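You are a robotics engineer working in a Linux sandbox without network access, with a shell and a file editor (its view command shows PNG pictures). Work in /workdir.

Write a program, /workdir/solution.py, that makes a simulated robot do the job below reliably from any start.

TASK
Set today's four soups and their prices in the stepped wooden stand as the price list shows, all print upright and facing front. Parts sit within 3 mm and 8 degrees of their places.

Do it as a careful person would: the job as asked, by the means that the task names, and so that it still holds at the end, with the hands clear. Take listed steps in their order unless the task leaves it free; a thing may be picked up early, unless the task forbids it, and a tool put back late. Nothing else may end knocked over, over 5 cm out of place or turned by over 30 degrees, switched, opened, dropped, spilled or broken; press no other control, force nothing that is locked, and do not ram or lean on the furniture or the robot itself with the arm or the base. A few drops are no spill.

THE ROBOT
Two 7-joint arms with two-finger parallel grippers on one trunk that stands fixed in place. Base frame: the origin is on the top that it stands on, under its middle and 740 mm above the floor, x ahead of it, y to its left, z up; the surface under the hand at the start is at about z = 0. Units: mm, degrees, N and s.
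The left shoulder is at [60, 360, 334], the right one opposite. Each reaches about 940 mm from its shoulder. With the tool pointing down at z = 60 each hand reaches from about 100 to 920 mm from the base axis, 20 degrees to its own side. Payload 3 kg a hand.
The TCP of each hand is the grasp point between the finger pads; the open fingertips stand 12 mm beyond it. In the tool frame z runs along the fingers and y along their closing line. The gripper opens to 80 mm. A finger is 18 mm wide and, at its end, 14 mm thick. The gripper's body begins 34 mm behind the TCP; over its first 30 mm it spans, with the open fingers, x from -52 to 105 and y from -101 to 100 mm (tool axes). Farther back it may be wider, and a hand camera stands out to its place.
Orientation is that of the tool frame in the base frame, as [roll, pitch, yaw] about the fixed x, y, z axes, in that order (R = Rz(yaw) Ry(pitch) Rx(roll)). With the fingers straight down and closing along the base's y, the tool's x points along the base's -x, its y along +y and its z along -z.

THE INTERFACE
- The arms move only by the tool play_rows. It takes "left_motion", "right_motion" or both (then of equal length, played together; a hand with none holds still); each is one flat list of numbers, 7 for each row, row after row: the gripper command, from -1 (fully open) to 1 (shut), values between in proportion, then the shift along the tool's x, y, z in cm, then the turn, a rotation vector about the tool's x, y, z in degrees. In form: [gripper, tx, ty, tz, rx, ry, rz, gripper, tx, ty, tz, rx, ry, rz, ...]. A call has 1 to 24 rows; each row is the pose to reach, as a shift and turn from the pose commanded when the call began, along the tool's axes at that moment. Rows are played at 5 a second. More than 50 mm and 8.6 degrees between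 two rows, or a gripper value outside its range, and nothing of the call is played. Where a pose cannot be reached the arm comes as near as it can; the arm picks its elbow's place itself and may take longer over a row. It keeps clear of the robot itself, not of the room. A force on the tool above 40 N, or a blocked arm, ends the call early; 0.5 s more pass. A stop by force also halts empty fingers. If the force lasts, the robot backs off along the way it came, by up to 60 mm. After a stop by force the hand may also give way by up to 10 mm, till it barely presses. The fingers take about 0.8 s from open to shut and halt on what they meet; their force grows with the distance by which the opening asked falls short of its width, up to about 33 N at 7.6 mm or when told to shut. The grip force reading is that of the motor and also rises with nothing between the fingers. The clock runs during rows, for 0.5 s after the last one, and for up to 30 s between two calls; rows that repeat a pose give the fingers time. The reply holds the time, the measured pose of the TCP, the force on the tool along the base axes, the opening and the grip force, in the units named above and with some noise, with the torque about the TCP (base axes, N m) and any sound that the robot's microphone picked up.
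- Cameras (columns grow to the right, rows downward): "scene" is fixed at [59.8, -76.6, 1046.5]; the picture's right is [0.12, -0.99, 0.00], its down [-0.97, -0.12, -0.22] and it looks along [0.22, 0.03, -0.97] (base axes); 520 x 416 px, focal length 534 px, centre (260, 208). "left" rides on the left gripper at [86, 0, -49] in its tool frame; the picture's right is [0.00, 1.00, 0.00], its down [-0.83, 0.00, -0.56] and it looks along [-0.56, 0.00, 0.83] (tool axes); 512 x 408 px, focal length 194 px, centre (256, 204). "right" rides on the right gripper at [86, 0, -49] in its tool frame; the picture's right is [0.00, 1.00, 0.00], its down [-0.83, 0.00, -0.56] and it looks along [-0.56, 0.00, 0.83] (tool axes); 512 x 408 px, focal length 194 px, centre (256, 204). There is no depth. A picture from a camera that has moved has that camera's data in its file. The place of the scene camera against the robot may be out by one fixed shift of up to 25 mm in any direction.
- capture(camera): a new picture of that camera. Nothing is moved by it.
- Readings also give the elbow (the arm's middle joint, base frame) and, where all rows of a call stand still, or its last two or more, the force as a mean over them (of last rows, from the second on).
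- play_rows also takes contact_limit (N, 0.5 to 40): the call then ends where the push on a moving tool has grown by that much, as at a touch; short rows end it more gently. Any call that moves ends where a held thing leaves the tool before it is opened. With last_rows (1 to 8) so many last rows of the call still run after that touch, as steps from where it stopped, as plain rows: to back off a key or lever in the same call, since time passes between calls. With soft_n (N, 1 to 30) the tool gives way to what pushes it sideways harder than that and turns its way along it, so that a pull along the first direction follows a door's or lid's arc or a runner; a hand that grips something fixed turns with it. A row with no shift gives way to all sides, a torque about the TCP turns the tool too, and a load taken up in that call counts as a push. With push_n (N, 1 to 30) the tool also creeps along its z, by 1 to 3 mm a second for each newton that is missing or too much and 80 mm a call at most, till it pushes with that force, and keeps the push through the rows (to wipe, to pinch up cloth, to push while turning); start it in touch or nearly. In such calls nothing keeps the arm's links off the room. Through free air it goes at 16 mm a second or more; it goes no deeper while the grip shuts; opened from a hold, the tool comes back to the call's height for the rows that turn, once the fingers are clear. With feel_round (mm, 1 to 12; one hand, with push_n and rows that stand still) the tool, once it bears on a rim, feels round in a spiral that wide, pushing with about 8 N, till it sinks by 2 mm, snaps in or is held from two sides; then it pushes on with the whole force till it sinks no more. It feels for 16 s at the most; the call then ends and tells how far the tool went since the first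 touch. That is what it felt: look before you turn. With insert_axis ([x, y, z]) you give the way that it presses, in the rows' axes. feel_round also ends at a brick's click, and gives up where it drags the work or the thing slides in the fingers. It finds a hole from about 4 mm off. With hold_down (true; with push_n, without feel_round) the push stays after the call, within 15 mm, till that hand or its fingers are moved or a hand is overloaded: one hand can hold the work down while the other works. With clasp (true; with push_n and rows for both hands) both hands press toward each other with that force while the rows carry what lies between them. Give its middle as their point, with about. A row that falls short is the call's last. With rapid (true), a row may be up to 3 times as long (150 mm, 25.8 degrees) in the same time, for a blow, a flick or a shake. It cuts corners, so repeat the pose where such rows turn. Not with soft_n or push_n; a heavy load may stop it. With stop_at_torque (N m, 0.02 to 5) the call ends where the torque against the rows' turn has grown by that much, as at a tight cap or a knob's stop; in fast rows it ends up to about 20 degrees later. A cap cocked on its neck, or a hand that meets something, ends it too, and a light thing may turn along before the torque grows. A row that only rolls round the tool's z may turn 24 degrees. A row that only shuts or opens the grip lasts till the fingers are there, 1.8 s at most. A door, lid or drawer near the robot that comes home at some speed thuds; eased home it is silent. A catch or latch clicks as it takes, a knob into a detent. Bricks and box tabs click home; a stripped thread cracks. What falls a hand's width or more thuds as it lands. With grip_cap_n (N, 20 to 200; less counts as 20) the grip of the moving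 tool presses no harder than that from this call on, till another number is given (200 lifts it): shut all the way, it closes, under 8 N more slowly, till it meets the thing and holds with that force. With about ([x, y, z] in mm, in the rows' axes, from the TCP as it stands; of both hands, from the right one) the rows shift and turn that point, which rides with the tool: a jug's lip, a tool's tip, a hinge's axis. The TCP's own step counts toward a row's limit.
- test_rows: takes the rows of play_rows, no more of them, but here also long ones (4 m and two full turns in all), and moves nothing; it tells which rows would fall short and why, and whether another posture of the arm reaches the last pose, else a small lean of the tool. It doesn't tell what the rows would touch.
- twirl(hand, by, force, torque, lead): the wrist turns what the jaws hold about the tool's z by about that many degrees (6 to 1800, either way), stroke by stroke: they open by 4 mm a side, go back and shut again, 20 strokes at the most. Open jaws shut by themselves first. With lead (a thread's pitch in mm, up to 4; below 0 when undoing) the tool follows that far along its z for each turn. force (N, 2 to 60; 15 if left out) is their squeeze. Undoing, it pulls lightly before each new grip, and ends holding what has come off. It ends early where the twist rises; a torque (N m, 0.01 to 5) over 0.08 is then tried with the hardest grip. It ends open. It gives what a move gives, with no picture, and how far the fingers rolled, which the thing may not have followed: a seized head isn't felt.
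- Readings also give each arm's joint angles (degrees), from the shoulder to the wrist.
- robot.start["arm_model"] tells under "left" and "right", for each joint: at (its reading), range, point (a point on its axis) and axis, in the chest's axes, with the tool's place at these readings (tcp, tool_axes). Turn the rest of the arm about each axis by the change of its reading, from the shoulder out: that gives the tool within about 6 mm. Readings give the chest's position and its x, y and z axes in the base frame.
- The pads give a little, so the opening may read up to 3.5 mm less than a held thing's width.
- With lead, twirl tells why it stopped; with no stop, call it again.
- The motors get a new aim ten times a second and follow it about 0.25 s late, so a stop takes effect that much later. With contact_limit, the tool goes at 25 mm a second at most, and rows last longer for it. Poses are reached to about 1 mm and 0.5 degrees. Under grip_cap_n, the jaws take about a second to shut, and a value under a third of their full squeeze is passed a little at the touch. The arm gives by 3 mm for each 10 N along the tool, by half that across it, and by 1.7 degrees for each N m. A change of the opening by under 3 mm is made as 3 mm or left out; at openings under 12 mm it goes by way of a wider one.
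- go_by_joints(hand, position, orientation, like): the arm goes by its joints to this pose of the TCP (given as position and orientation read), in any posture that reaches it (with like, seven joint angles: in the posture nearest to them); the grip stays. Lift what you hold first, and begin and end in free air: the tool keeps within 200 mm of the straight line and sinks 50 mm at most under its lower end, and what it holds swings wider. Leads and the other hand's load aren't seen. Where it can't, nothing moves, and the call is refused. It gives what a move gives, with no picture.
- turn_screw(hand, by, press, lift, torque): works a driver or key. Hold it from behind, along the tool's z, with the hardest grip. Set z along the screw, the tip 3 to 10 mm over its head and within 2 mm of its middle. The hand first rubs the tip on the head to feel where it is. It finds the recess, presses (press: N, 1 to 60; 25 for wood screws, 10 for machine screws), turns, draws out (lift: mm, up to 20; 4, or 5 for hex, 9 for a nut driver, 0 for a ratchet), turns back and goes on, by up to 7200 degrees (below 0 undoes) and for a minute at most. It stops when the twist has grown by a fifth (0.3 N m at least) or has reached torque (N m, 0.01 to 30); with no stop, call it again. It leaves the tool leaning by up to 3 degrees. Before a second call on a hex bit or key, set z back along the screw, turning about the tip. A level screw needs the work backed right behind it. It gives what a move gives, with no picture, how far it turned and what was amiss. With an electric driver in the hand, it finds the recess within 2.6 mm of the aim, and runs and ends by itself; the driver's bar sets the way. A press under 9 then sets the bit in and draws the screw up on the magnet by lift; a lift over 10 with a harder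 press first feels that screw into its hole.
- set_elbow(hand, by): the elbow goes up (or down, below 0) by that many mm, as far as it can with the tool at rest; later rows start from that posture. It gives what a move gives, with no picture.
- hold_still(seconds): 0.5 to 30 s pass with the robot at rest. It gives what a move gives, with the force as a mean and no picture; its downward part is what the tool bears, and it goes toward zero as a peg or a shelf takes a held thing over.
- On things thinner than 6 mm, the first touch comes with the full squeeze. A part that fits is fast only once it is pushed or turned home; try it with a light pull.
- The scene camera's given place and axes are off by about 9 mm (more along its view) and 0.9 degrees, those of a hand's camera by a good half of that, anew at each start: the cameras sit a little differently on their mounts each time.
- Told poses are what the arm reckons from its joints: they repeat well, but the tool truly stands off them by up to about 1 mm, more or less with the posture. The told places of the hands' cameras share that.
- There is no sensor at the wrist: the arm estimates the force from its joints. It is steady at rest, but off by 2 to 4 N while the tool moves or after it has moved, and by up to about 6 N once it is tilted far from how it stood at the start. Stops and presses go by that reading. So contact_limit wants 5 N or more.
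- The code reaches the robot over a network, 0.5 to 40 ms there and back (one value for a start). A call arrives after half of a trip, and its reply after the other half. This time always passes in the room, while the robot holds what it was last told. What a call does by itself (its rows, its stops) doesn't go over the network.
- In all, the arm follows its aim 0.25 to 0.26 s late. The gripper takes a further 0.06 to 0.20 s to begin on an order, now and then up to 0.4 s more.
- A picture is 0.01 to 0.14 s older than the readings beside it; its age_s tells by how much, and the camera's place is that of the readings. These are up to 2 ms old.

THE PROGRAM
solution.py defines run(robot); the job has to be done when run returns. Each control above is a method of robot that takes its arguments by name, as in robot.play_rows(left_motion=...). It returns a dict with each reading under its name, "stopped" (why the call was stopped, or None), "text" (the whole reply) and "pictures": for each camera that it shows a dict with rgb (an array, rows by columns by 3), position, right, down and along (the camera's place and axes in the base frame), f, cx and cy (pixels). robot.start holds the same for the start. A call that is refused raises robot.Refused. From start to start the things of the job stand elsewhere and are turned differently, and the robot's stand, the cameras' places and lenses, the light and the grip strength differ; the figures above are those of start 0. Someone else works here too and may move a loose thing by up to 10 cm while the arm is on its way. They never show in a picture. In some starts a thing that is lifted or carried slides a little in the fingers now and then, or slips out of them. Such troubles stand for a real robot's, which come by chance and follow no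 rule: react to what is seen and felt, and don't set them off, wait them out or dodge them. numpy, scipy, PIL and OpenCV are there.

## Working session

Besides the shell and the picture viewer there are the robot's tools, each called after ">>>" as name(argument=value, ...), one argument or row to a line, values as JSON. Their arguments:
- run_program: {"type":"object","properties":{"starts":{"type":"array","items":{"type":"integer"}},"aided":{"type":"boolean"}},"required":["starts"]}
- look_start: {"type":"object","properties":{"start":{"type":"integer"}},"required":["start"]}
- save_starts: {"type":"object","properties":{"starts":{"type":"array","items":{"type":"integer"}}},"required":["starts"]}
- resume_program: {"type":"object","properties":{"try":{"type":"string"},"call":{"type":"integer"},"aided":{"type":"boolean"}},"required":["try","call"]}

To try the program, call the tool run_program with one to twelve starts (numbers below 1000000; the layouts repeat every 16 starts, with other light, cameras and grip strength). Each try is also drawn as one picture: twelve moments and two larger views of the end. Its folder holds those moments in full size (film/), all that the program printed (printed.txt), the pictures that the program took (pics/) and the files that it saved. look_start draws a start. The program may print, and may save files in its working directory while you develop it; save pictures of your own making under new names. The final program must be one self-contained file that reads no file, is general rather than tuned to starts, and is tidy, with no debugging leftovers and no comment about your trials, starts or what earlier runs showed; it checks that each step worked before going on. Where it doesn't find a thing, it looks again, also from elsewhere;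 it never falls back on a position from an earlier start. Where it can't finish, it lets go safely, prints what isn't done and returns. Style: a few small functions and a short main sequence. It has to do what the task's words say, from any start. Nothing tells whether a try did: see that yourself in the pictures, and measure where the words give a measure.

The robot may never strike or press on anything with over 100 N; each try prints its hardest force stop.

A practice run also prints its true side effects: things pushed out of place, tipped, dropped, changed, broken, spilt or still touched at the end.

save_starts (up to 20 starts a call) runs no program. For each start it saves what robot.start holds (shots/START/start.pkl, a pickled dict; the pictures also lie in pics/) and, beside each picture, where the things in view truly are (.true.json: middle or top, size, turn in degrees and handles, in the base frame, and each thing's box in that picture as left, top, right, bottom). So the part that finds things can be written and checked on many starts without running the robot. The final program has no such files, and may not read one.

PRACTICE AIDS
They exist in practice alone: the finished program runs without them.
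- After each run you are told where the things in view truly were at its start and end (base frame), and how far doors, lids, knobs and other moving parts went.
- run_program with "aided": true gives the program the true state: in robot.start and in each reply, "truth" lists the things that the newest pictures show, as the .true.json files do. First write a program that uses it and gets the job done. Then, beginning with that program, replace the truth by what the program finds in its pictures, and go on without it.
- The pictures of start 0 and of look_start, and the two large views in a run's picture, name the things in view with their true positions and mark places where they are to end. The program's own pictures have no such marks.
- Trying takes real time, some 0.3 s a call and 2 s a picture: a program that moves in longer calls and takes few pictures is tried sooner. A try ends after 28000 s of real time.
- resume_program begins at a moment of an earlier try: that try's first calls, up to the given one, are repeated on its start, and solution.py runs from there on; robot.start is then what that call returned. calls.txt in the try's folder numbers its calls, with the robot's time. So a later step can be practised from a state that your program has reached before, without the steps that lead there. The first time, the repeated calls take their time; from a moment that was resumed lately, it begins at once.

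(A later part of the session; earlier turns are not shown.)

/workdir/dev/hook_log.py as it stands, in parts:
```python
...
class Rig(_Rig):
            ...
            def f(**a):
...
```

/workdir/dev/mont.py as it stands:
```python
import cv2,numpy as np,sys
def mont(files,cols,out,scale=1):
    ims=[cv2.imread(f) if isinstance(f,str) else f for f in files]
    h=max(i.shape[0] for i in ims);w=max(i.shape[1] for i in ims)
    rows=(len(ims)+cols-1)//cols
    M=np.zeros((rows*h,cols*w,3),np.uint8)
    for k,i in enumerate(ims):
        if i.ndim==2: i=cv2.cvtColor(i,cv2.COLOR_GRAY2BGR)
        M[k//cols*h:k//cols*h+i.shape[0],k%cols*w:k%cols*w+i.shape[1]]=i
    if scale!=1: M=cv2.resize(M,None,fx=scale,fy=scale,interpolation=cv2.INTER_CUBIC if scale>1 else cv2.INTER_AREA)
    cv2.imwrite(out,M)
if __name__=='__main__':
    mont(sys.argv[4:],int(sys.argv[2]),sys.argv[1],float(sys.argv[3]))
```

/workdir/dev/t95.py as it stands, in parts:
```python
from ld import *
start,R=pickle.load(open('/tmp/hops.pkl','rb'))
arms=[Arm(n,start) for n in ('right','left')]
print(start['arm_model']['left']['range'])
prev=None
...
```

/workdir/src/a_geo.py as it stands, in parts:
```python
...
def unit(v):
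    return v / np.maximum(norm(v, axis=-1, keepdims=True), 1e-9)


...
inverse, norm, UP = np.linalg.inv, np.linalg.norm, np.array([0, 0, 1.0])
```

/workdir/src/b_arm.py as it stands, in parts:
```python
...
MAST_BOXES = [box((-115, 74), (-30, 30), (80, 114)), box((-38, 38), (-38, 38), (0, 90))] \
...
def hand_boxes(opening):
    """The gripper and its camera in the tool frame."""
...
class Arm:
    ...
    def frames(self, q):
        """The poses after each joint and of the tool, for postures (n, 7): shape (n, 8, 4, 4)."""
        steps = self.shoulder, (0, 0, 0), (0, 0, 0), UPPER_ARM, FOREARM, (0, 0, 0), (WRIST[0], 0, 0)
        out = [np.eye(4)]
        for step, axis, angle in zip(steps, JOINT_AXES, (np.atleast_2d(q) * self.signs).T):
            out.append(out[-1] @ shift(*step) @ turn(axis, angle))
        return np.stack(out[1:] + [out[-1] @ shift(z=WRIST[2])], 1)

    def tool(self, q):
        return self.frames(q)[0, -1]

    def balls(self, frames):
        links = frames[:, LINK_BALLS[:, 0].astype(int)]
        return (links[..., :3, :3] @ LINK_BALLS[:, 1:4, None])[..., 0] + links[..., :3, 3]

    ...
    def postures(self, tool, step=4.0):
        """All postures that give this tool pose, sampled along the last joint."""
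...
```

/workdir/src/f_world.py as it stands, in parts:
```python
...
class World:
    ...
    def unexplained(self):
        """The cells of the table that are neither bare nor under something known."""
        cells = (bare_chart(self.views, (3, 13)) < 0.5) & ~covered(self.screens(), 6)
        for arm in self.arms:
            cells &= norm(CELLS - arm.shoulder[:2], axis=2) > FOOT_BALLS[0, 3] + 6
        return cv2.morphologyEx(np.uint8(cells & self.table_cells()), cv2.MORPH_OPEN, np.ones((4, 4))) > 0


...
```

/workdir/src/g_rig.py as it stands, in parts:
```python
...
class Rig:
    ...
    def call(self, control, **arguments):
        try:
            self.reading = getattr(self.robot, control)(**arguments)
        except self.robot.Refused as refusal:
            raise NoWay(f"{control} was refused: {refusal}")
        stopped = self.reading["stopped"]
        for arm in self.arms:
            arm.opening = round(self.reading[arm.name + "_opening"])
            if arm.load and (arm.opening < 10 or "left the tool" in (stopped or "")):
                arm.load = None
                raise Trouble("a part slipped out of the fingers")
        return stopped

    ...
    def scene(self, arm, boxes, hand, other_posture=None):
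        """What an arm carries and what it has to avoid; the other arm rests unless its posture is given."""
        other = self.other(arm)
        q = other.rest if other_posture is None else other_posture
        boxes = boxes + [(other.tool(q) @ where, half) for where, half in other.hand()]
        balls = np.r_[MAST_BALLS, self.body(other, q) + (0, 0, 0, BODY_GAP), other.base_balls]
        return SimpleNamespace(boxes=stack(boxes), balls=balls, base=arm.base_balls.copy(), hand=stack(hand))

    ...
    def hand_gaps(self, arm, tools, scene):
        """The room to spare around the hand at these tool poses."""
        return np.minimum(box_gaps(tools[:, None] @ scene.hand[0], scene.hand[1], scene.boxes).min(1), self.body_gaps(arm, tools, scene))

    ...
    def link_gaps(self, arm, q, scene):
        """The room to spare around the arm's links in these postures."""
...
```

View /tmp/a.png

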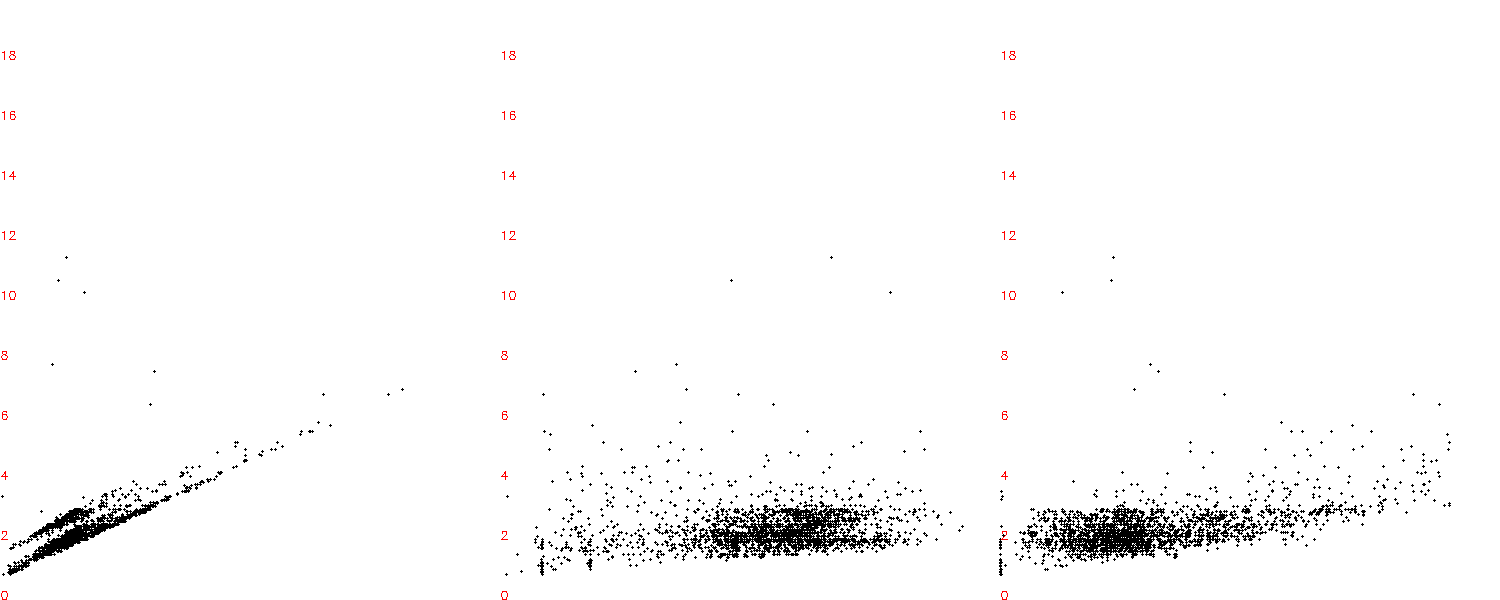

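```bash
cd /workdir/dev; cat > t96.py <<'E'
from ld import *
start,R=pickle.load(open('/tmp/hops.pkl','rb'))
class RR: pass
RR.start=start
rig=Rig(RR); arms=rig.arms
prev=None
for r in R:
    r['chain']=prev is not None and prev['path']==r['path'] and prev['n']==r['n']-1 and prev['e'] is not None and prev['k']==r['k']; prev=r
I=lambda v:str(np.round(v).astype(int).tolist()).replace(' ','')
def feats(r):
    arm=arms[r['k']]; q=np.linspace(r['a'],r['b'],25); f=arm.frames(q); p=f[:,-1,:3,3]
    u=unit(p[-1]-p[0]); t=np.clip((p-p[0])@u,0,norm(p[-1]-p[0])); off=norm(p-p[0]-t[:,None]*u,axis=1).max()
    sc=rig.scene(arm,MAST_BOXES,hand_boxes(80),r['o'])
    hg=rig.hand_gaps(arm,f[:,-1],sc); lg=rig.link_gaps(arm,q,sc)
    return dict(off=off,sink=min(p[0,2],p[-1,2])-p[:,2].min(),hg=hg.min(),lg=lg.min(),hge=hg[-1],lge=lg[-1],tilt=np.degrees(np.arccos(-f[:,-1,2,2])).max())
for r in R:
    if r['e'] is None: continue
    d=np.abs(r['e']-r['a']).max(); err=np.abs(r['e']-r['b']).max()
    if (r['chain'] and r['dt']>2.6+d/42) or err>25 or (r['stopped'] and 'left the' not in r['stopped']):
        print(r['path'],r['n'],r['k'],I(r['a']),I(r['b']),I(r['e']-r['b']),'dt %.1f'%r['dt'],int(r['chain']),' '.join('%s%.0f'%kv for kv in feats(r).items()),(r['stopped'] or '')[20:45])
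E
python t96.py 2>&1 | cut -c1-230 | head -60
```

```text
112 120 0 [119,-36,18,152,-10,90,40] [125,-62,23,119,-45,82,54] [-44,114,140,0,-89,85,1] dt 4.9 1 off81 sink0 hg30 lg76 hge30 lge76 tilt76 
113 601 1 [25,-6,32,135,10,90,83] [74,1,-3,165,-27,-21,42] [-30,0,31,0,4,0,-3] dt 3.3 1 off94 sink17 hg30 lg51 hge30 lge71 tilt41 
115 337 0 [34,4,-6,144,1,32,-79] [53,9,12,138,-3,34,-198] [-18,-4,-15,6,4,-2,107] dt 1.4 0 off25 sink0 hg30 lg72 hge30 lge73 tilt0 : the held thing left the
117 828 1 [1,-38,0,62,-1,100,1] [28,18,14,55,-13,65,32] [-2,0,3,0,-2,0,1] dt 10.2 1 off106 sink0 hg30 lg54 hge30 lge60 tilt56 
120 646 1 [37,-1,29,147,21,53,27] [65,0,-3,142,5,45,32] [-30,0,30,0,0,0,0] dt 1.6 0 off2 sink0 hg30 lg65 hge30 lge69 tilt24 
121 174 1 [93,-26,-28,102,18,98,-83] [128,-62,-2,98,20,120,-117] [-106,12,-6,-15,29,50,-76] dt 3.3 1 off92 sink0 hg30 lg38 hge30 lge44 tilt31 
121 175 1 [22,-50,-8,83,49,170,-192] [125,-51,5,127,51,122,-163] [0,0,0,0,0,0,0] dt 7.6 1 off72 sink0 hg30 lg22 hge30 lge29 tilt46 
121 190 1 [99,-44,26,116,-35,127,87] [97,-45,29,116,-34,127,86] [2,1,-1,0,-1,1,1] dt 3.4 1 off0 sink0 hg30 lg23 hge30 lge24 tilt53 
121 191 1 [99,-44,28,116,-34,127,88] [67,-62,21,109,-36,118,113] [-17,119,129,-12,92,51,-143] dt 4.2 1 off21 sink0 hg30 lg22 hge30 lge41 tilt53 
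121 209 1 [50,57,150,97,56,169,-30] [40,40,123,105,54,148,-22] [-60,-27,35,-8,0,26,-33] dt 172.4 0 off27 sink0 hg30 lg-24 hge30 lge11 tilt82 
121 210 1 [-21,13,158,97,54,174,-55] [-1,13,141,107,45,166,-47] [4,1,-4,1,1,-1,2] dt 31.5 1 off2 sink0 hg30 lg-12 hge30 lge-1 tilt88 
121 855 1 [8,-1,2,151,17,37,-9] [35,0,-25,154,-9,21,-47] [-27,0,27,0,-1,0,0] dt 1.8 0 off6 sink1 hg30 lg90 hge30 lge95 tilt11 
121 975 1 [7,-1,3,151,16,36,-9] [35,0,-25,154,-9,21,-47] [-28,0,28,0,-1,0,1] dt 1.8 0 off6 sink0 hg30 lg90 hge30 lge95 tilt11 
123 66 0 [-35,0,-5,147,25,45,18] [19,0,-6,147,32,41,34] [-26,0,26,0,0,0,0] dt 2.8 0 off44 sink0 hg30 lg95 hge30 lge98 tilt20 
123 67 0 [-7,0,20,147,32,40,35] [73,-1,-7,147,38,36,51] [-52,0,52,0,0,1,0] dt 2.9 1 off46 sink0 hg30 lg93 hge30 lge93 tilt22 
124 139 1 [76,1,6,145,13,39,68] [10,1,3,158,-19,-3,35] [27,0,-26,0,6,0,-5] dt 2.6 1 off80 sink5 hg30 lg78 hge30 lge78 tilt24 
124 246 1 [60,40,4,87,-4,54,-113] [61,-5,-1,156,0,29,-28] [0,37,4,-57,-2,20,-71] dt 1.3 0 off16 sink0 hg30 lg68 hge30 lge97 tilt1  the held thing left the 
125 128 0 [0,-38,0,62,0,100,0] [75,-50,-3,91,-9,53,-66] [-77,0,5,-5,79,25,-37] dt 9.9 0 off38 sink0 hg30 lg50 hge30 lge76 tilt87 
125 129 0 [-2,-50,2,86,70,78,-103] [8,-48,-17,57,57,75,-138] [-1,0,-1,0,1,1,-1] dt 7.8 1 off16 sink0 hg30 lg54 hge30 lge88 tilt109 
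125 1069 0 [124,-30,7,156,-20,93,79] [141,-62,20,116,-39,102,80] [-286,15,-16,-6,-31,43,28] dt 12.1 0 off94 sink0 hg30 lg38 hge30 lge38 tilt58 
127 128 1 [0,-38,0,63,0,100,0] [42,-19,0,107,10,58,10] [-2,0,1,0,0,0,0] dt 11.4 1 off102 sink0 hg30 lg64 hge30 lge71 tilt56 
127 600 1 [75,20,-90,152,25,23,-145] [42,-24,-50,128,6,67,-91] [33,44,-40,24,19,-43,-54] dt 0.6 0 off80 sink6 hg30 lg59 hge30 lge59 tilt24  the held thing left the 
127 1103 1 [-74,-26,69,120,-54,78,-199] [-27,22,5,118,18,68,26] [-23,5,51,-30,-63,59,-165] dt 3.2 1 off32 sink0 hg30 lg53 hge30 lge58 tilt76  the force on the tool pa
t96 191 0 [9,-2,30,154,16,32,-141] [33,1,7,155,28,-17,-18] [-26,0,27,0,3,0,-2] dt 4.6 0 off20 sink0 hg30 lg72 hge30 lge72 tilt40 
t96 338 0 [16,-3,-7,154,-19,18,-98] [49,1,-29,112,-25,83,-67] [-29,0,29,0,0,0,0] dt 2.2 1 off26 sink0 hg30 lg64 hge30 lge64 tilt29 
t96 374 0 [-12,-3,-23,150,-16,3,-87] [-63,-1,26,147,-38,13,76] [39,0,-39,0,-1,1,1] dt 4.7 0 off2 sink0 hg30 lg76 hge30 lge81 tilt30 
t96 450 0 [-2,6,8,147,6,22,-184] [49,1,-29,112,-25,83,-67] [-29,0,30,0,0,0,0] dt 24.1 0 off30 sink0 hg30 lg57 hge30 lge64 tilt29 
t96 554 0 [-4,6,9,147,4,22,-182] [49,1,-29,112,-25,83,-67] [-30,0,30,0,-1,0,0] dt 23.7 0 off29 sink0 hg30 lg57 hge30 lge64 tilt29 
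t96 1628 0 [-16,5,21,86,-1,115,-21] [49,1,-29,112,-25,83,-67] [-29,0,29,0,0,0,0] dt 3.7 0 off8 sink0 hg30 lg31 hge30 lge64 tilt29 
t96 1917 0 [-3,6,8,147,4,22,-183] [49,1,-29,112,-25,83,-67] [-28,0,28,0,0,0,0] dt 32.7 0 off29 sink0 hg30 lg57 hge30 lge64 tilt29 
t96 2006 0 [-3,6,8,147,4,22,-183] [49,1,-29,112,-25,83,-67] [-29,0,29,0,0,0,0] dt 31.8 0 off29 sink0 hg30 lg57 hge30 lge64 tilt29 
t96 2090 0 [-4,6,9,147,4,22,-183] [49,1,-29,112,-25,83,-67] [-29,0,30,0,0,0,0] dt 31.6 0 off29 sink0 hg30 lg57 hge30 lge64 tilt29 
t97 244 0 [51,-7,5,158,2,29,-49] [88,1,-10,151,-24,21,-114] [-26,0,26,0,-1,0,0] dt 2.2 0 off11 sink0 hg30 lg31 hge30 lge31 tilt12 
t97 1023 1 [67,1,7,144,14,39,-154] [62,14,19,148,-14,-6,35] [2,0,-1,0,7,1,-9] dt 5.1 0 off26 sink0 hg21 lg70 hge25 lge72 tilt26  the arm was blocked (arm
t98 930 0 [66,1,11,68,1,83,67] [85,-62,-13,91,-14,80,45] [-52,12,-3,-1,50,7,-31] dt 2.2 1 off82 sink0 hg30 lg21 hge30 lge85 tilt69 
t98 931 0 [32,-50,-16,89,35,87,14] [18,-45,-12,128,16,85,4] [1,0,0,0,0,0,0] dt 10.6 1 off41 sink0 hg30 lg77 hge30 lge77 tilt69 
t98 2418 0 [30,-3,9,108,1,91,-27] [-27,0,15,125,7,62,-31] [31,0,-31,0,0,0,0] dt 2.4 1 off51 sink0 hg30 lg45 hge30 lge61 tilt16 
t99 204 1 [38,-26,37,130,-22,75,-3] [30,53,39,90,29,14,99] [1,-1,-2,0,3,1,-1] dt 6.5 1 off105 sink0 hg30 lg62 hge30 lge79 tilt48 
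t99 1368 0 [116,11,-39,143,-42,15,87] [-6,0,22,127,33,96,33] [48,0,-48,0,0,0,0] dt 4.4 0 off97 sink0 hg30 lg45 hge30 lge85 tilt53 
110 1461 0 [52,4,2,145,0,31,-37] [-20,0,-3,150,0,30,45] [31,0,-31,0,0,0,0] dt 2.8 0 off98 sink0 hg30 lg73 hge30 lge96 tilt0 
107 43 1 [33,8,27,92,15,91,23] [61,1,-22,102,-8,83,-191] [-26,0,26,0,0,0,1] dt 5.9 0 off20 sink0 hg30 lg46 hge30 lge84 tilt21 
107 575 0 [11,1,16,132,23,55,-32] [-57,1,36,130,25,60,-137] [43,0,-43,0,1,0,-1] dt 3.2 1 off40 sink0 hg30 lg63 hge30 lge92 tilt24 
107 996 0 [7,1,-2,160,-1,19,-68] [49,1,-29,112,-25,83,-67] [-34,0,35,0,0,0,1] dt 2.9 0 off37 sink0 hg30 lg64 hge30 lge64 tilt29 
107 1356 0 [86,1,-8,152,25,6,69] [28,0,37,124,9,53,-48] [47,0,-47,0,0,0,0] dt 3.5 0 off22 sink0 hg30 lg39 hge30 lge73 tilt21 
```

```bash
cd /workdir/dev; cat > t97.py <<'E'
from ld import *
start,R=pickle.load(open('/tmp/hops.pkl','rb'))
class RR: pass
RR.start=start
rig=Rig(RR); arms=rig.arms
prev=None
for r in R:
    r['chain']=prev is not None and prev['path']==r['path'] and prev['n']==r['n']-1 and prev['e'] is not None and prev['k']==r['k']; prev=r
def feats(r):
    arm=arms[r['k']]; q=np.linspace(r['a'],r['b'],25); f=arm.frames(q); p=f[:,-1,:3,3]
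    u=unit(p[-1]-p[0]); t=np.clip((p-p[0])@u,0,norm(p[-1]-p[0])); off=norm(p-p[0]-t[:,None]*u,axis=1).max()
    bow=norm(p-np.linspace(p[0],p[-1],25),axis=1).max()
    sc=rig.scene(arm,MAST_BOXES,hand_boxes(80),r['o'])
    hg=rig.hand_gaps(arm,f[:,-1],sc); lg=rig.link_gaps(arm,q,sc)
    tilt=np.degrees(np.arccos(-f[:,-1,2,2]))
    return dict(off=off,bow=bow,sink=min(p[0,2],p[-1,2])-p[:,2].min(),rise=p[:,2].max()-max(p[0,2],p[-1,2]),hg=hg.min(),lg=lg.min(),tilt=tilt.max(),xt=tilt.max()-max(tilt[0],tilt[-1]),q2=q[:,1].min(),q2e=q[-1,1],ex=f[-1,3,0,3],ey=abs(f[-1,3,1,3]),len=norm(p[-1]-p[0]),dq=np.abs(r['b']-r['a']).max())
for r in R:
    r.update(feats(r))
    if r['e'] is None: r['out']='ref'; continue
    d=np.abs(r['e']-r['a']).max(); arm=arms[r['k']]
    wrong=norm(np.diff(arm.balls(arm.frames([r['b'],r['e']])),axis=0),axis=2).max()>45
    r['out']='stop' if r['stopped'] else 'other' if wrong else 'slow' if r['chain'] and r['dt']>2.6+d/42 else 'ok' if r['dt']<=2.6+d/42 else 'unk'
pickle.dump((start,R),open('/tmp/hops2.pkl','wb'))
E
python t97.py 2>&1 | tail -3; cat > t98.py <<'E'
import pickle,numpy as np,collections
start,R=pickle.load(open('/tmp/hops2.pkl','rb'))
print(collections.Counter(r['out'] for r in R))
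for key,bins in dict(off=[0,40,60,80,90,100,110,120,200],bow=[0,60,80,100,120,141],q2e=[-99,-66,-60,-55,-50,-45,-40,-30,0,99],q2=[-99,-66,-60,-55,-50,-45,-40,-30,0,99],xt=[-1,1,5,10,20,30,90],tilt=[0,30,50,60,70,80,90,180],lg=[-50,10,20,30,40,60,200],dq=[0,60,100,150,200,400],sink=[-1,5,15,25,40]).items():
    print(key)
    for a,b in zip(bins,bins[1:]):
        c=collections.Counter(r['out'] for r in R if a<=r[key]<b and (key[:2]=='q2' or r['q2']>-49))
        print('  ',a,b,' '.join('%s %d'%(k,c[k]) for k in('ok','unk','slow','other','ref','stop')))
E
python t98.py
```

```text
/workdir/dev/t97.py:15: RuntimeWarning: invalid value encountered in arccos
  tilt=np.degrees(np.arccos(-f[:,-1,2,2]))
Counter({'ok': 7019, 'unk': 729, 'ref': 308, 'other': 13, 'slow': 8, 'stop': 7})
off
   0 40 ok 2398 unk 323 slow 2 other 3 ref 175 stop 6
   40 60 ok 1480 unk 150 slow 0 other 1 ref 43 stop 0
   60 80 ok 1691 unk 102 slow 0 other 0 ref 51 stop 1
   80 90 ok 570 unk 25 slow 0 other 0 ref 7 stop 0
   90 100 ok 322 unk 18 slow 0 other 1 ref 8 stop 0
   100 110 ok 174 unk 16 slow 3 other 0 ref 11 stop 0
   110 120 ok 152 unk 38 slow 0 other 0 ref 4 stop 0
   120 200 ok 125 unk 32 slow 0 other 0 ref 5 stop 0
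bow
   0 60 ok 3822 unk 468 slow 2 other 4 ref 217 stop 6
   60 80 ok 1699 unk 102 slow 0 other 0 ref 51 stop 0
   80 100 ok 890 unk 46 slow 0 other 0 ref 12 stop 1
   100 120 ok 348 unk 49 slow 3 other 1 ref 17 stop 0
   120 141 ok 153 unk 39 slow 0 other 0 ref 7 stop 0
q2e
   -99 -66 ok 0 unk 0 slow 0 other 0 ref 0 stop 0
   -66 -60 ok 17 unk 5 slow 0 other 6 ref 2 stop 0
   -60 -55 ok 7 unk 1 slow 0 other 0 ref 1 stop 0
   -55 -50 ok 29 unk 3 slow 1 other 1 ref 0 stop 0
   -50 -45 ok 66 unk 12 slow 2 other 1 ref 1 stop 0
   -45 -40 ok 124 unk 16 slow 1 other 0 ref 1 stop 0
   -40 -30 ok 1487 unk 105 slow 0 other 0 ref 0 stop 0
   -30 0 ok 3110 unk 381 slow 1 other 3 ref 10 stop 2
   0 99 ok 2179 unk 206 slow 3 other 2 ref 293 stop 5
q2
   -99 -66 ok 0 unk 0 slow 0 other 0 ref 0 stop 0
   -66 -60 ok 37 unk 6 slow 0 other 6 ref 3 stop 0
   -60 -55 ok 14 unk 1 slow 0 other 0 ref 1 stop 0
   -55 -50 ok 43 unk 9 slow 2 other 1 ref 0 stop 0
   -50 -45 ok 104 unk 37 slow 1 other 1 ref 0 stop 0
   -45 -40 ok 203 unk 28 slow 1 other 0 ref 1 stop 0
   -40 -30 ok 2471 unk 116 slow 2 other 0 ref 2 stop 0
   -30 0 ok 3022 unk 416 slow 1 other 3 ref 122 stop 3
   0 99 ok 1125 unk 116 slow 1 other 2 ref 179 stop 4
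xt
   -1 1 ok 6813 unk 700 slow 5 other 5 ref 301 stop 7
   1 5 ok 90 unk 2 slow 0 other 0 ref 3 stop 0
   5 10 ok 6 unk 2 slow 0 other 0 ref 0 stop 0
   10 20 ok 1 unk 0 slow 0 other 0 ref 0 stop 0
   20 30 ok 0 unk 0 slow 0 other 0 ref 0 stop 0
   30 90 ok 0 unk 0 slow 0 other 0 ref 0 stop 0
tilt
   0 30 ok 2592 unk 253 slow 0 other 3 ref 116 stop 6
   30 50 ok 1935 unk 385 slow 1 other 0 ref 168 stop 0
   50 60 ok 2350 unk 65 slow 3 other 1 ref 8 stop 0
   60 70 ok 21 unk 1 slow 0 other 0 ref 1 stop 0
   70 80 ok 10 unk 0 slow 0 other 0 ref 1 stop 1
   80 90 ok 0 unk 0 slow 1 other 1 ref 0 stop 0
   90 180 ok 2 unk 0 slow 0 other 0 ref 10 stop 0
lg
   -50 10 ok 3 unk 0 slow 1 other 1 ref 9 stop 0
   10 20 ok 11 unk 1 slow 0 other 0 ref 5 stop 0
   20 30 ok 48 unk 5 slow 1 other 0 ref 31 stop 0
   30 40 ok 309 unk 40 slow 0 other 1 ref 64 stop 0
   40 60 ok 2655 unk 334 slow 1 other 1 ref 189 stop 3
   60 200 ok 3886 unk 324 slow 2 other 2 ref 6 stop 4
dq
   0 60 ok 4829 unk 424 slow 4 other 1 ref 201 stop 2
   60 100 ok 1439 unk 203 slow 0 other 1 ref 80 stop 2
   100 150 ok 399 unk 59 slow 1 other 3 ref 12 stop 1
   150 200 ok 157 unk 16 slow 0 other 0 ref 9 stop 1
   200 400 ok 88 unk 2 slow 0 other 0 ref 2 stop 1
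sink
   -1 5 ok 6758 unk 684 slow 5 other 5 ref 291 stop 6
   5 15 ok 102 unk 15 slow 0 other 0 ref 10 stop 1
   15 25 ok 38 unk 4 slow 0 other 0 ref 2 stop 0
   25 40 ok 14 unk 1 slow 0 other 0 ref 1 stop 0
```

```bash
cd /workdir/dev; cat > t99.py <<'E'
import pickle,numpy as np,collections
start,R=pickle.load(open('/tmp/hops2.pkl','rb'))
I=lambda v:str(np.round(v).astype(int).tolist()).replace(' ','')
print(collections.Counter(r['path'] for r in R if r['out']=='ref'))
seen=set()
for r in R:
    key=(r['path'],I(r['a']/10))
    if r['out'] in('ref','other') and key not in seen:
        seen.add(key); n=sum(1 for s in R if s['out']=='ref' and (s['path'],I(s['a']/10))==key)
        print(r['path'],r['n'],r['out'],n,r['k'],I(r['a']),I(r['b']),I(r['e']) if r['e'] is not None else '',' '.join('%s%.0f'%(k,r[k]) for k in('off','sink','hg','lg','tilt')))
E
python t99.py | cut -c1-200 | head -50
```

```text
Counter({'125': 68, 't96': 36, '117': 24, 't97': 20, '110': 20, '113': 18, 't98': 18, '120': 16, '123': 16, '124': 16, '115': 12, '107': 12, '119': 10, '121': 9, 't99': 9, '112': 2, '127': 2})
112 112 ref 1 0 [64,-62,21,162,-61,79,38] [121,-59,42,170,-70,109,18]  off35 sink3 hg30 lg19 tilt114
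112 118 ref 1 0 [118,-13,20,163,-14,63,52] [102,-45,56,166,-51,131,97]  off56 sink0 hg24 lg24 tilt118
112 120 other 0 0 [119,-36,18,152,-10,90,40] [125,-62,23,119,-45,82,54] [81,52,162,118,-134,167,54] off81 sink0 hg30 lg76 tilt76
113 189 ref 1 1 [66,50,14,53,-33,60,47] [68,70,20,38,-37,67,80]  off7 sink0 hg30 lg48 tilt27
113 191 ref 1 1 [68,22,-4,75,-43,63,69] [68,70,20,38,-37,67,80]  off42 sink0 hg30 lg48 tilt47
113 193 ref 1 1 [72,37,-1,76,-40,65,79] [68,70,20,38,-37,67,80]  off18 sink0 hg29 lg45 tilt37
113 195 ref 1 1 [53,-8,-8,103,-26,71,69] [68,70,20,38,-37,67,80]  off102 sink0 hg30 lg48 tilt30
113 386 ref 2 1 [36,6,-2,68,-1,92,50] [91,49,-25,75,0,85,98]  off77 sink0 hg30 lg43 tilt31
113 388 ref 1 1 [38,-29,10,118,15,76,57] [91,49,-25,75,0,85,98]  off64 sink0 hg30 lg43 tilt31
113 390 ref 1 1 [56,-24,-2,118,7,76,78] [91,49,-25,75,0,85,98]  off51 sink0 hg30 lg43 tilt31
113 392 ref 1 1 [54,-26,0,124,-12,68,89] [91,49,-25,75,0,85,98]  off55 sink0 hg30 lg43 tilt31
113 452 ref 2 1 [58,10,28,137,-8,34,-160] [64,12,29,135,-11,41,-147]  off1 sink0 hg6 lg19 tilt6
113 689 ref 1 1 [51,18,-18,87,2,90,66] [91,49,-25,75,0,85,98]  off38 sink0 hg30 lg43 tilt31
113 691 ref 1 1 [86,-9,-25,109,5,77,97] [91,49,-25,75,0,85,98]  off34 sink0 hg30 lg43 tilt31
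113 693 ref 1 1 [86,-14,-23,112,6,76,93] [91,49,-25,75,0,85,98]  off38 sink0 hg30 lg43 tilt31
113 1063 ref 1 1 [22,4,11,116,8,86,46] [91,49,-25,75,0,85,98]  off48 sink0 hg30 lg43 tilt31
113 1065 ref 1 1 [71,-22,-13,118,28,78,64] [91,49,-25,75,0,85,98]  off40 sink0 hg30 lg43 tilt33
113 1067 ref 1 1 [66,-19,-11,103,34,75,89] [91,49,-25,75,0,85,98]  off52 sink0 hg30 lg43 tilt42
113 1069 ref 1 1 [64,-12,-15,107,11,75,102] [91,49,-25,75,0,85,98]  off41 sink0 hg30 lg43 tilt31
115 119 ref 1 1 [30,16,16,50,-21,84,41] [68,70,20,38,-37,67,80]  off100 sink0 hg30 lg48 tilt34
115 121 ref 1 1 [59,50,20,43,-49,76,75] [68,70,20,38,-37,67,80]  off14 sink0 hg30 lg48 tilt35
115 123 ref 2 1 [46,58,44,48,-29,53,77] [68,70,20,38,-37,67,80]  off9 sink0 hg30 lg48 tilt31
115 383 ref 1 1 [38,40,10,94,27,30,-103] [68,70,20,38,-37,67,80]  off22 sink2 hg30 lg47 tilt27
115 385 ref 1 1 [64,68,15,48,-23,61,53] [68,70,20,38,-37,67,80]  off2 sink0 hg30 lg47 tilt18
115 387 ref 1 1 [56,34,7,64,-45,56,78] [68,70,20,38,-37,67,80]  off30 sink0 hg30 lg47 tilt46
115 389 ref 1 1 [58,55,16,58,-32,64,88] [68,70,20,38,-37,67,80]  off6 sink0 hg30 lg47 tilt18
115 468 ref 3 0 [-8,32,67,91,-40,68,-8] [-46,53,87,170,-52,24,-50]  off113 sink17 hg30 lg13 tilt35
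115 473 ref 1 0 [-29,36,74,128,-26,45,-22] [-46,53,87,170,-52,24,-50]  off37 sink21 hg30 lg13 tilt35
117 83 ref 2 1 [30,16,15,50,-20,83,40] [68,70,20,38,-37,67,80]  off101 sink0 hg30 lg47 tilt34
117 85 ref 1 1 [26,18,14,55,-16,80,39] [68,70,20,38,-37,67,80]  off98 sink0 hg30 lg47 tilt30
117 88 ref 1 1 [42,24,13,75,-26,71,61] [68,70,20,38,-37,67,80]  off46 sink0 hg30 lg47 tilt23
117 90 ref 1 1 [43,22,27,90,-27,73,49] [68,70,20,38,-37,67,80]  off37 sink0 hg30 lg47 tilt18
117 135 ref 1 1 [39,-19,-17,164,-14,45,101] [91,49,-25,75,0,85,98]  off126 sink0 hg30 lg43 tilt31
117 137 ref 1 1 [39,-20,-17,162,-13,47,102] [91,49,-25,75,0,85,98]  off119 sink0 hg30 lg43 tilt31
117 139 ref 1 1 [60,-11,-11,127,-26,52,109] [91,49,-25,75,0,85,98]  off45 sink0 hg30 lg43 tilt31
117 141 ref 1 1 [67,-5,0,104,-25,70,100] [91,49,-25,75,0,85,98]  off28 sink0 hg30 lg43 tilt31
117 513 ref 1 1 [37,5,-3,69,-1,92,49] [91,49,-25,75,0,85,98]  off77 sink0 hg30 lg43 tilt31
117 515 ref 1 1 [72,22,-9,79,-3,88,83] [91,49,-25,75,0,85,98]  off10 sink0 hg30 lg43 tilt31
117 517 ref 1 1 [75,-13,-21,105,-12,80,83] [91,49,-25,75,0,85,98]  off48 sink0 hg30 lg43 tilt31
117 519 ref 1 1 [76,25,-7,87,-7,80,94] [91,49,-25,75,0,85,98]  off4 sink0 hg30 lg43 tilt31
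117 818 ref 1 1 [34,-30,24,120,-6,75,33] [68,70,20,38,-37,67,80]  off128 sink0 hg30 lg48 tilt21
117 820 ref 1 1 [42,-30,24,119,-7,75,33] [68,70,20,38,-37,67,80]  off124 sink0 hg30 lg48 tilt23
117 822 ref 1 1 [34,-26,13,122,7,76,25] [68,70,20,38,-37,67,80]  off118 sink0 hg30 lg48 tilt18
117 1158 ref 1 1 [38,5,-5,69,0,92,49] [91,49,-25,75,0,85,98]  off77 sink0 hg30 lg43 tilt31
117 1160 ref 1 1 [69,-15,-17,103,-2,80,75] [91,49,-25,75,0,85,98]  off52 sink0 hg30 lg43 tilt31
117 1162 ref 1 1 [75,-18,-20,108,4,79,75] [91,49,-25,75,0,85,98]  off50 sink0 hg30 lg43 tilt31
117 1164 ref 1 1 [78,-10,-9,109,7,77,94] [91,49,-25,75,0,85,98]  off30 sink0 hg30 lg43 tilt31
117 1564 ref 1 1 [13,15,3,122,6,59,19] [91,49,-25,75,0,85,98]  off72 sink3 hg30 lg43 tilt31
117 1566 ref 1 1 [82,28,-20,93,1,82,95] [91,49,-25,75,0,85,98]  off5 sink0 hg30 lg43 tilt31
```

```bash
cd /workdir/dev; cat > t100.py <<'E'
from ld import *
start,R=pickle.load(open('/tmp/hops2.pkl','rb'))
class RR: pass
RR.start=start
rig=Rig(RR); arms=rig.arms
I=lambda v:str(np.round(v).astype(int).tolist()).replace(' ','')
r=[r for r in R if r['path']=='127' and r['n']==1103][0]; arm=arms[1]
print(arm.signs, r['open'], r['o'])
for s in np.linspace(0,1,7):
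    q=r['a']+s*(r['b']-r['a']); f=arm.frames(q)[0]; print(I(q),'tool',I(f[-1,:3,3]),'z',f[-1,:3,2].round(2),'elbow',I(f[3,:3,3]),'wrist',I(f[5,:3,3]))
f=arm.frames(r['e'])[0]; print('end',I(r['e']),I(f[-1,:3,3]),f[-1,:3,2].round(2),I(f[3,:3,3]),I(f[5,:3,3]))
arm.low,arm.high=np.transpose(start['arm_model']['left']['range'])
Q=arm.postures(arm.tool(r['b']),1.0); D=Q-r['a']; v=r['e']-r['a']
c=(D@v)/norm(D,axis=1)/norm(v)
for i in np.argsort(-c)[:3]: print(I(Q[i]),c[i])
for r in R:
    if r['path']=='127' and 1095<r['n']<1112: print(r['n'],I(r['a']),I(r['b']),r['out'],r['dt'])
# elbows of odd ones
for r in R:
    if r['out']=='other' and r['q2e']<-45:
        arm=arms[r['k']]; print(r['path'],r['k'],'like elbow',I(arm.frames(r['b'])[0,3,:3,3]),'wrist',I(arm.frames(r['b'])[0,5,:3,3]),'got',I(arm.frames(r['e'])[0,3,:3,3]),'tool',I(arm.tool(r['b'])[:3,3]))
for r in R:
    if r['out']=='ok' and r['q2e']<-57:
        arm=arms[r['k']]; print('ok',r['path'],r['k'],I(r['b']),I(r['e']-r['b']),'like elbow',I(arm.frames(r['b'])[0,3,:3,3]),'wrist',I(arm.frames(r['b'])[0,5,:3,3]),'tool',I(arm.tool(r['b'])[:3,3]))
E
python t100.py 2>&1| cut -c1-200 | head -60
```

```text
[-1.  1. -1.  1. -1.  1. -1.] 15.9 [  0.2 -38.4   0.   62.7   0.   99.6  -0.1]
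[-74,-26,69,120,-54,78,-199] tool [546,509,509] z [-0.13  0.96 -0.24] elbow [104,234,632] wrist [488,304,582]
[-66,-18,58,119,-42,76,-161] tool [537,531,462] z [-0.16  0.81 -0.56] elbow [103,282,648] wrist [484,359,596]
[-59,-10,48,119,-30,75,-124] tool [536,538,403] z [-0.19  0.56 -0.8 ] elbow [113,329,655] wrist [490,414,585]
[-51,-2,37,119,-18,73,-86] tool [539,534,339] z [-0.23  0.27 -0.94] elbow [133,372,652] wrist [501,465,550]
[-43,6,26,118,-6,71,-49] tool [542,522,274] z [-0.26 -0.02 -0.96] elbow [162,406,641] wrist [514,506,496]
[-35,14,16,118,6,70,-11] tool [542,510,208] z [-0.28 -0.27 -0.92] elbow [197,430,622] wrist [523,537,431]
[-27,22,5,118,18,68,26] tool [537,502,143] z [-0.27 -0.46 -0.85] elbow [234,443,597] wrist [525,558,360]
end [-51,26,56,88,-45,127,-139] [535,538,406] [-0.7   0.4  -0.59] [227,457,597] [620,441,591]
[43,95,-96,111,87,129,-10] 0.7685430535222522
[44,84,-91,111,80,120,-9] 0.7602678673026854
[44,78,-87,111,76,115,-8] 0.7546800758059081
1101 [-74,18,87,136,-49,100,-200] [-64,-19,70,127,-36,84,-175] ref None
1102 [-74,18,87,136,-49,100,-200] [-77,-29,70,120,-52,76,-200] ok 2.0
1103 [-74,-26,69,120,-54,78,-199] [-27,22,5,118,18,68,26] stop 3.2000000000000455
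1104 [-51,26,56,88,-45,127,-139] [-91,-2,62,152,55,43,44] ok 5.2000000000000455
112 0 like elbow [173,-578,549] wrist [-96,-447,804] got [68,-160,592] tool [-116,-223,800]
121 1 like elbow [210,547,555] wrist [125,412,914] got [-114,441,598] tool [-34,339,772]
121 1 like elbow [9,550,594] wrist [-173,251,772] got [50,531,612] tool [-7,172,641]
121 1 like elbow [-63,571,550] wrist [-107,319,848] got [175,160,565] tool [84,257,746]
125 0 like elbow [16,-544,600] wrist [85,-368,944] got [-128,-351,601] tool [166,-172,1019]
125 0 like elbow [231,-534,551] wrist [-46,-475,822] got [207,-264,609] tool [-80,-264,752]
t96 0 like elbow [58,-613,540] wrist [-210,-436,767] got [133,-539,597] tool [-96,-318,613]
t98 0 like elbow [55,-602,553] wrist [149,-503,922] got [-90,-482,597] tool [240,-298,929]
ok 112 0 [65,-62,21,162,-61,79,38] [0,0,0,0,0,0,0] like elbow [-71,-567,550] wrist [30,-187,555] tool [242,-136,501]
ok 112 0 [131,-62,19,151,-48,113,87] [-1,0,1,0,0,-1,-1] like elbow [198,-561,551] wrist [-110,-331,630] tool [22,-176,534]
ok 119 0 [149,-62,20,96,7,140,-123] [0,0,0,0,0,0,0] like elbow [254,-508,551] wrist [72,-552,896] tool [-12,-480,700]
ok 120 0 [117,-62,7,119,-19,78,71] [-4,-1,1,0,3,-1,-3] like elbow [162,-578,555] wrist [-6,-354,830] tool [-51,-145,758]
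ok 120 0 [94,-62,19,126,-23,85,10] [4,1,-1,0,-2,1,2] like elbow [48,-604,551] wrist [-89,-311,775] tool [-19,-119,681]
ok 125 0 [128,-62,9,106,0,79,-160] [0,0,0,0,0,0,0] like elbow [198,-558,554] wrist [21,-436,883] tool [-125,-270,843]
ok 125 0 [96,-57,18,147,12,114,-160] [2,0,-1,0,0,0,1] like elbow [56,-585,571] wrist [-68,-220,646] tool [-53,-224,422]
ok 125 0 [55,-62,-22,170,-10,82,-156] [0,0,0,0,0,0,0] like elbow [-53,-577,550] wrist [211,-291,501] tool [213,-232,283]
ok 125 1 [103,-62,-1,106,63,94,-62] [0,0,0,0,0,1,0] like elbow [116,594,555] wrist [74,389,888] tool [-137,313,876]
ok 125 0 [148,-62,2,157,0,105,65] [-2,0,1,0,1,0,-2] like elbow [263,-489,555] wrist [-73,-291,603] tool [-81,-279,379]
ok t96 0 [99,-62,-3,157,26,140,-138] [1,0,-1,0,0,0,1] like elbow [100,-597,555] wrist [52,-210,603] tool [-27,-339,437]
ok t96 0 [135,-62,19,146,-23,79,-117] [-1,0,1,0,1,0,-1] like elbow [212,-551,551] wrist [-112,-357,662] tool [-159,-181,531]
ok t96 0 [134,-62,-15,120,13,95,-132] [-2,0,0,0,1,0,-1] like elbow [244,-518,552] wrist [123,-252,815] tool [-40,-164,688]
ok t96 0 [100,-62,17,152,13,106,-52] [-1,0,0,0,0,0,-1] like elbow [78,-602,552] wrist [-63,-243,626] tool [-61,-217,403]
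ok t96 0 [125,-62,21,170,21,70,-121] [1,0,-1,0,-1,0,1] like elbow [175,-576,550] wrist [-90,-290,501] tool [-152,-222,296]
ok t96 0 [125,-62,8,127,-8,80,-135] [1,0,-1,0,-1,0,1] like elbow [189,-564,554] wrist [-30,-335,787] tool [-116,-163,671]
ok t96 0 [111,-61,-4,170,-27,104,-116] [-2,0,1,0,1,-1,-1] like elbow [150,-577,561] wrist [20,-210,510] tool [114,-213,306]
ok t97 0 [123,-59,18,153,-20,93,-134] [0,0,0,0,0,0,0] like elbow [162,-568,565] wrist [-109,-287,609] tool [-55,-159,431]
ok t97 0 [113,-58,-2,126,1,107,-82] [-2,0,1,0,1,0,-1] like elbow [151,-567,569] wrist [36,-263,790] tool [-13,-169,591]
ok t99 1 [44,-60,-12,65,34,140,-31] [1,0,0,0,0,0,0] like elbow [-98,534,561] wrist [-91,617,945] tool [-48,418,849]
```

```bash
cd /workdir/dev; cat > t101.py <<'E'
from ld import *
start,R=pickle.load(open('/tmp/hops2.pkl','rb'))
class RR: pass
RR.start=start
rig=Rig(RR); arms=rig.arms
I=lambda v:str(np.round(v).astype(int).tolist()).replace(' ','')
g=np.array([-64,-19,70,127,-36,84,-175])
for name,idx in (('wrist',[4,5,6]),('shoulder',[0,1,2,3])):
    L=[]
    for r in R:
        q=np.linspace(r['a'],r['b'],30); dd=np.abs(q-g)[:,idx].max(1); L.append((dd.min(),r,q[dd.argmin()]))
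    print(name)
    for d,r,q in sorted(L,key=lambda x:x[0])[:12]: print('  %.0f'%d,r['path'],r['n'],r['k'],r['out'],I(q),r['open'])
r=[r for r in R if r['path']=='127' and r['n']==1101][0]; arm=arms[1]
for s in np.linspace(0,1,5):
    q=r['a']+s*(r['b']-r['a']); f=arm.frames(q)[0]; print(I(q),'tool',I(f[-1,:3,3]),'z',f[-1,:3,2].round(2),'elbow',I(f[3,:3,3]),'wrist',I(f[5,:3,3]))
# other refusals that are not near the robot
seen=set()
for r in R:
    if r['out']=='ref' and I(r['b']) not in seen:
        seen.add(I(r['b'])); print(r['path'],r['n'],r['k'],I(r['a']),I(r['b']),I(arms[r['k']].tool(r['b'])[:3,3]),'hg%.0f lg%.0f'%(r['hg'],r['lg']))
E
python t101.py 2>&1| cut -c1-200 | head -80
```

```text
wrist
  0 127 1101 1 ref [-64,-19,70,127,-36,84,-175] None
  6 115 116 0 ok [47,19,25,109,-30,88,-181] 80.0
  7 115 113 0 ok [48,19,24,109,-29,88,-182] 80.0
  7 115 398 0 ok [48,19,24,109,-29,88,-182] 0.0
  7 115 402 0 ok [46,21,26,112,-30,86,-182] 32.0
  8 125 368 1 ref [143,-42,7,152,-29,76,-183] None
  8 t97 173 0 ok [125,-21,25,164,-28,77,-167] 79.9
  8 125 135 0 ok [125,-21,25,164,-28,77,-167] 80.1
  8 117 701 0 ok [25,36,52,109,-33,76,-167] 39.6
  8 127 1103 1 stop [-68,-19,60,120,-44,77,-168] 15.9
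  10 117 714 0 ok [25,37,53,112,-32,74,-169] 23.7
  10 t98 2145 1 ok [80,6,-16,130,-26,81,-183] 23.9
shoulder
  0 127 1101 1 ref [-64,-19,70,127,-36,84,-175] None
  7 127 1103 1 stop [-71,-22,65,120,-49,77,-183] 15.9
  11 127 1102 1 ok [-75,-8,78,127,-51,87,-200] 15.9
  15 110 230 0 ok [-71,-5,55,138,42,42,56] 33.1
  16 t96 262 0 ok [-80,-13,55,141,-3,56,49] 36.8
  18 110 231 0 ok [-63,-13,52,135,38,44,58] 33.1
  21 t96 261 0 ok [-85,-17,67,136,6,61,59] 36.8
  21 121 1328 0 ok [-43,2,69,140,-14,54,85] 46.4
  22 127 1104 1 ok [-86,2,61,144,41,54,19] 15.9
  22 127 206 1 ok [-42,-10,50,148,40,30,53] 38.0
  23 117 308 0 ok [-41,-20,67,149,65,45,57] 32.6
  24 124 807 1 ok [-40,-19,51,150,49,49,68] 15.3
[-74,18,87,136,-49,100,-200] tool [425,422,242] z [-0.43  0.73 -0.53] elbow [167,432,634] wrist [466,292,421]
[-71,8,83,134,-46,96,-194] tool [442,430,262] z [-0.42  0.74 -0.52] elbow [156,387,645] wrist [474,291,436]
[-69,-1,78,131,-42,92,-188] tool [461,436,290] z [-0.39  0.76 -0.52] elbow [140,343,650] wrist [478,288,458]
[-66,-10,74,129,-39,88,-181] tool [480,437,328] z [-0.34  0.78 -0.53] elbow [121,300,649] wrist [478,279,488]
[-64,-19,70,127,-36,84,-175] tool [498,432,376] z [-0.26  0.81 -0.53] elbow [97,260,642] wrist [472,265,524]
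112 112 0 [64,-62,21,162,-61,79,38] [121,-59,42,170,-70,109,18] [1,-164,517] hg30 lg19
112 118 0 [118,-13,20,163,-14,63,52] [102,-45,56,166,-51,131,97] [33,-222,471] hg24 lg24
113 189 1 [66,50,14,53,-33,60,47] [68,70,20,38,-37,67,80] [306,-438,144] hg30 lg48
113 386 1 [36,6,-2,68,-1,92,50] [91,49,-25,75,0,85,98] [297,-245,154] hg30 lg43
113 452 1 [58,10,28,137,-8,34,-160] [64,12,29,135,-11,41,-147] [31,-130,144] hg6 lg19
113 453 1 [58,10,28,137,-8,34,-160] [61,7,29,140,-4,40,-153] [57,-107,154] hg6 lg26
115 468 0 [-8,32,67,91,-40,68,-8] [-46,53,87,170,-52,24,-50] [106,-28,160] hg30 lg13
115 469 0 [-8,32,67,91,-40,68,-8] [-45,52,87,167,-52,26,-48] [127,-22,152] hg30 lg27
115 470 0 [-8,32,67,91,-40,68,-8] [-44,52,87,168,-51,25,-48] [124,-22,153] hg30 lg26
119 56 1 [39,32,6,95,-5,27,59] [103,4,-17,159,23,-8,-9] [139,-92,153] hg29 lg56
119 116 0 [97,-57,16,155,-4,119,22] [99,-49,60,169,-43,78,102] [-32,-108,339] hg28 lg30
119 179 1 [55,52,18,76,0,52,-80] [76,46,-3,77,-2,53,-76] [280,-364,157] hg30 lg52
119 249 1 [-40,-32,-2,165,22,75,-150] [17,-17,14,156,19,95,17] [192,211,230] hg30 lg47
120 587 1 [38,-9,4,160,1,29,-52] [73,39,3,89,-2,53,-89] [237,-323,153] hg28 lg38
120 649 1 [35,0,27,142,5,45,32] [58,-6,30,150,-21,52,-83] [125,-14,173] hg30 lg49
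120 650 1 [35,0,27,142,5,45,32] [55,0,32,144,-16,56,-84] [110,-28,166] hg30 lg54
120 653 1 [58,9,26,144,-28,36,-72] [61,17,25,138,-32,36,-92] [91,-109,94] hg25 lg33
121 192 1 [50,57,150,97,56,169,-30] [51,74,70,170,70,140,-54] [-94,230,468] hg30 lg-24
121 193 1 [50,57,150,97,56,169,-30] [48,66,59,170,51,103,-130] [-164,347,375] hg19 lg-24
121 194 1 [50,57,150,97,56,169,-30] [35,58,67,167,70,139,-4] [-90,195,451] hg30 lg-24
121 195 1 [50,57,150,97,56,169,-30] [45,57,70,162,65,119,-42] [-178,259,425] hg30 lg-24
121 204 1 [50,57,150,97,56,169,-30] [52,62,70,170,63,127,56] [-133,308,452] hg30 lg-24
121 205 1 [50,57,150,97,56,169,-30] [35,44,68,170,70,140,-42] [-105,226,448] hg30 lg-24
121 206 1 [50,57,150,97,56,169,-30] [47,53,70,160,70,138,-11] [-140,213,454] hg30 lg-24
121 207 1 [50,57,150,97,56,169,-30] [33,33,70,170,70,140,-45] [-121,237,437] hg30 lg-24
121 208 1 [50,57,150,97,56,169,-30] [31,34,68,166,70,136,-14] [-128,208,426] hg30 lg-24
124 154 1 [70,-6,-12,149,-3,55,-100] [91,57,-27,64,-6,87,63] [326,-268,150] hg30 lg31
124 521 1 [33,18,30,120,24,32,51] [91,41,-20,88,12,45,-100] [265,-348,169] hg30 lg30
124 680 1 [77,18,-6,140,-34,-15,24] [55,2,13,118,-30,62,-131] [335,-132,334] hg30 lg69
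124 681 1 [77,18,-6,140,-34,-15,24] [35,-15,10,120,-16,73,-200] [438,48,449] hg30 lg64
124 682 1 [77,18,-6,140,-34,-15,24] [39,-5,5,114,-39,68,-175] [525,44,435] hg30 lg62
124 683 1 [77,18,-6,140,-34,-15,24] [33,-12,10,120,-23,65,-150] [481,46,442] hg30 lg59
124 836 1 [30,14,58,140,-21,35,-146] [37,12,51,140,-25,44,-140] [84,-84,134] hg25 lg39
124 837 1 [30,14,58,140,-21,35,-146] [37,9,54,142,-30,35,-133] [56,-112,154] hg25 lg35
124 838 1 [30,14,58,140,-21,35,-146] [32,-13,54,146,-6,46,-141] [127,-65,219] hg25 lg39
124 839 1 [30,14,58,140,-21,35,-146] [33,3,58,134,-18,76,-144] [102,-36,215] hg25 lg35
125 360 1 [0,-38,0,62,0,100,0] [71,-62,6,85,12,52,-28] [-26,327,1077] hg30 lg65
125 368 1 [136,-21,11,166,-1,79,-186] [150,-60,4,139,-56,73,-180] [-134,113,662] hg30 lg77
125 598 0 [5,33,75,140,-46,31,-197] [9,-29,39,120,-11,74,-72] [377,-26,505] hg30 lg54
125 855 1 [54,36,5,94,-4,50,-27] [85,68,-22,50,-5,66,-99] [344,-378,105] hg30 lg41
125 971 1 [13,52,84,136,-65,60,-144] [28,39,75,131,-41,57,-135] [-51,-114,154] hg19 lg28
125 976 1 [13,52,84,136,-65,60,-144] [19,28,74,137,-27,45,-159] [3,-112,155] hg19 lg34
125 981 1 [13,52,84,136,-65,60,-144] [22,31,76,135,-43,52,-132] [-5,-110,152] hg19 lg32
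125 986 1 [18,31,74,135,-44,54,-129] [26,22,70,134,-37,60,-132] [45,-91,157] hg30 lg33
125 988 1 [18,31,74,135,-44,54,-129] [24,25,71,139,-39,39,-148] [-2,-118,145] hg30 lg30
125 989 1 [18,31,74,135,-44,54,-129] [21,26,73,136,-42,52,-137] [43,-107,151] hg30 lg33
125 1002 1 [13,56,85,137,-69,64,-153] [17,37,80,137,-49,51,-119] [-3,-113,155] hg-2 lg37
125 1010 1 [16,23,73,135,-53,59,-124] [27,24,68,135,-21,46,-144] [0,-113,152] hg30 lg27
125 1082 1 [48,-8,33,146,-35,48,-58] [32,13,58,141,-35,49,-88] [84,-73,135] hg25 lg43
```

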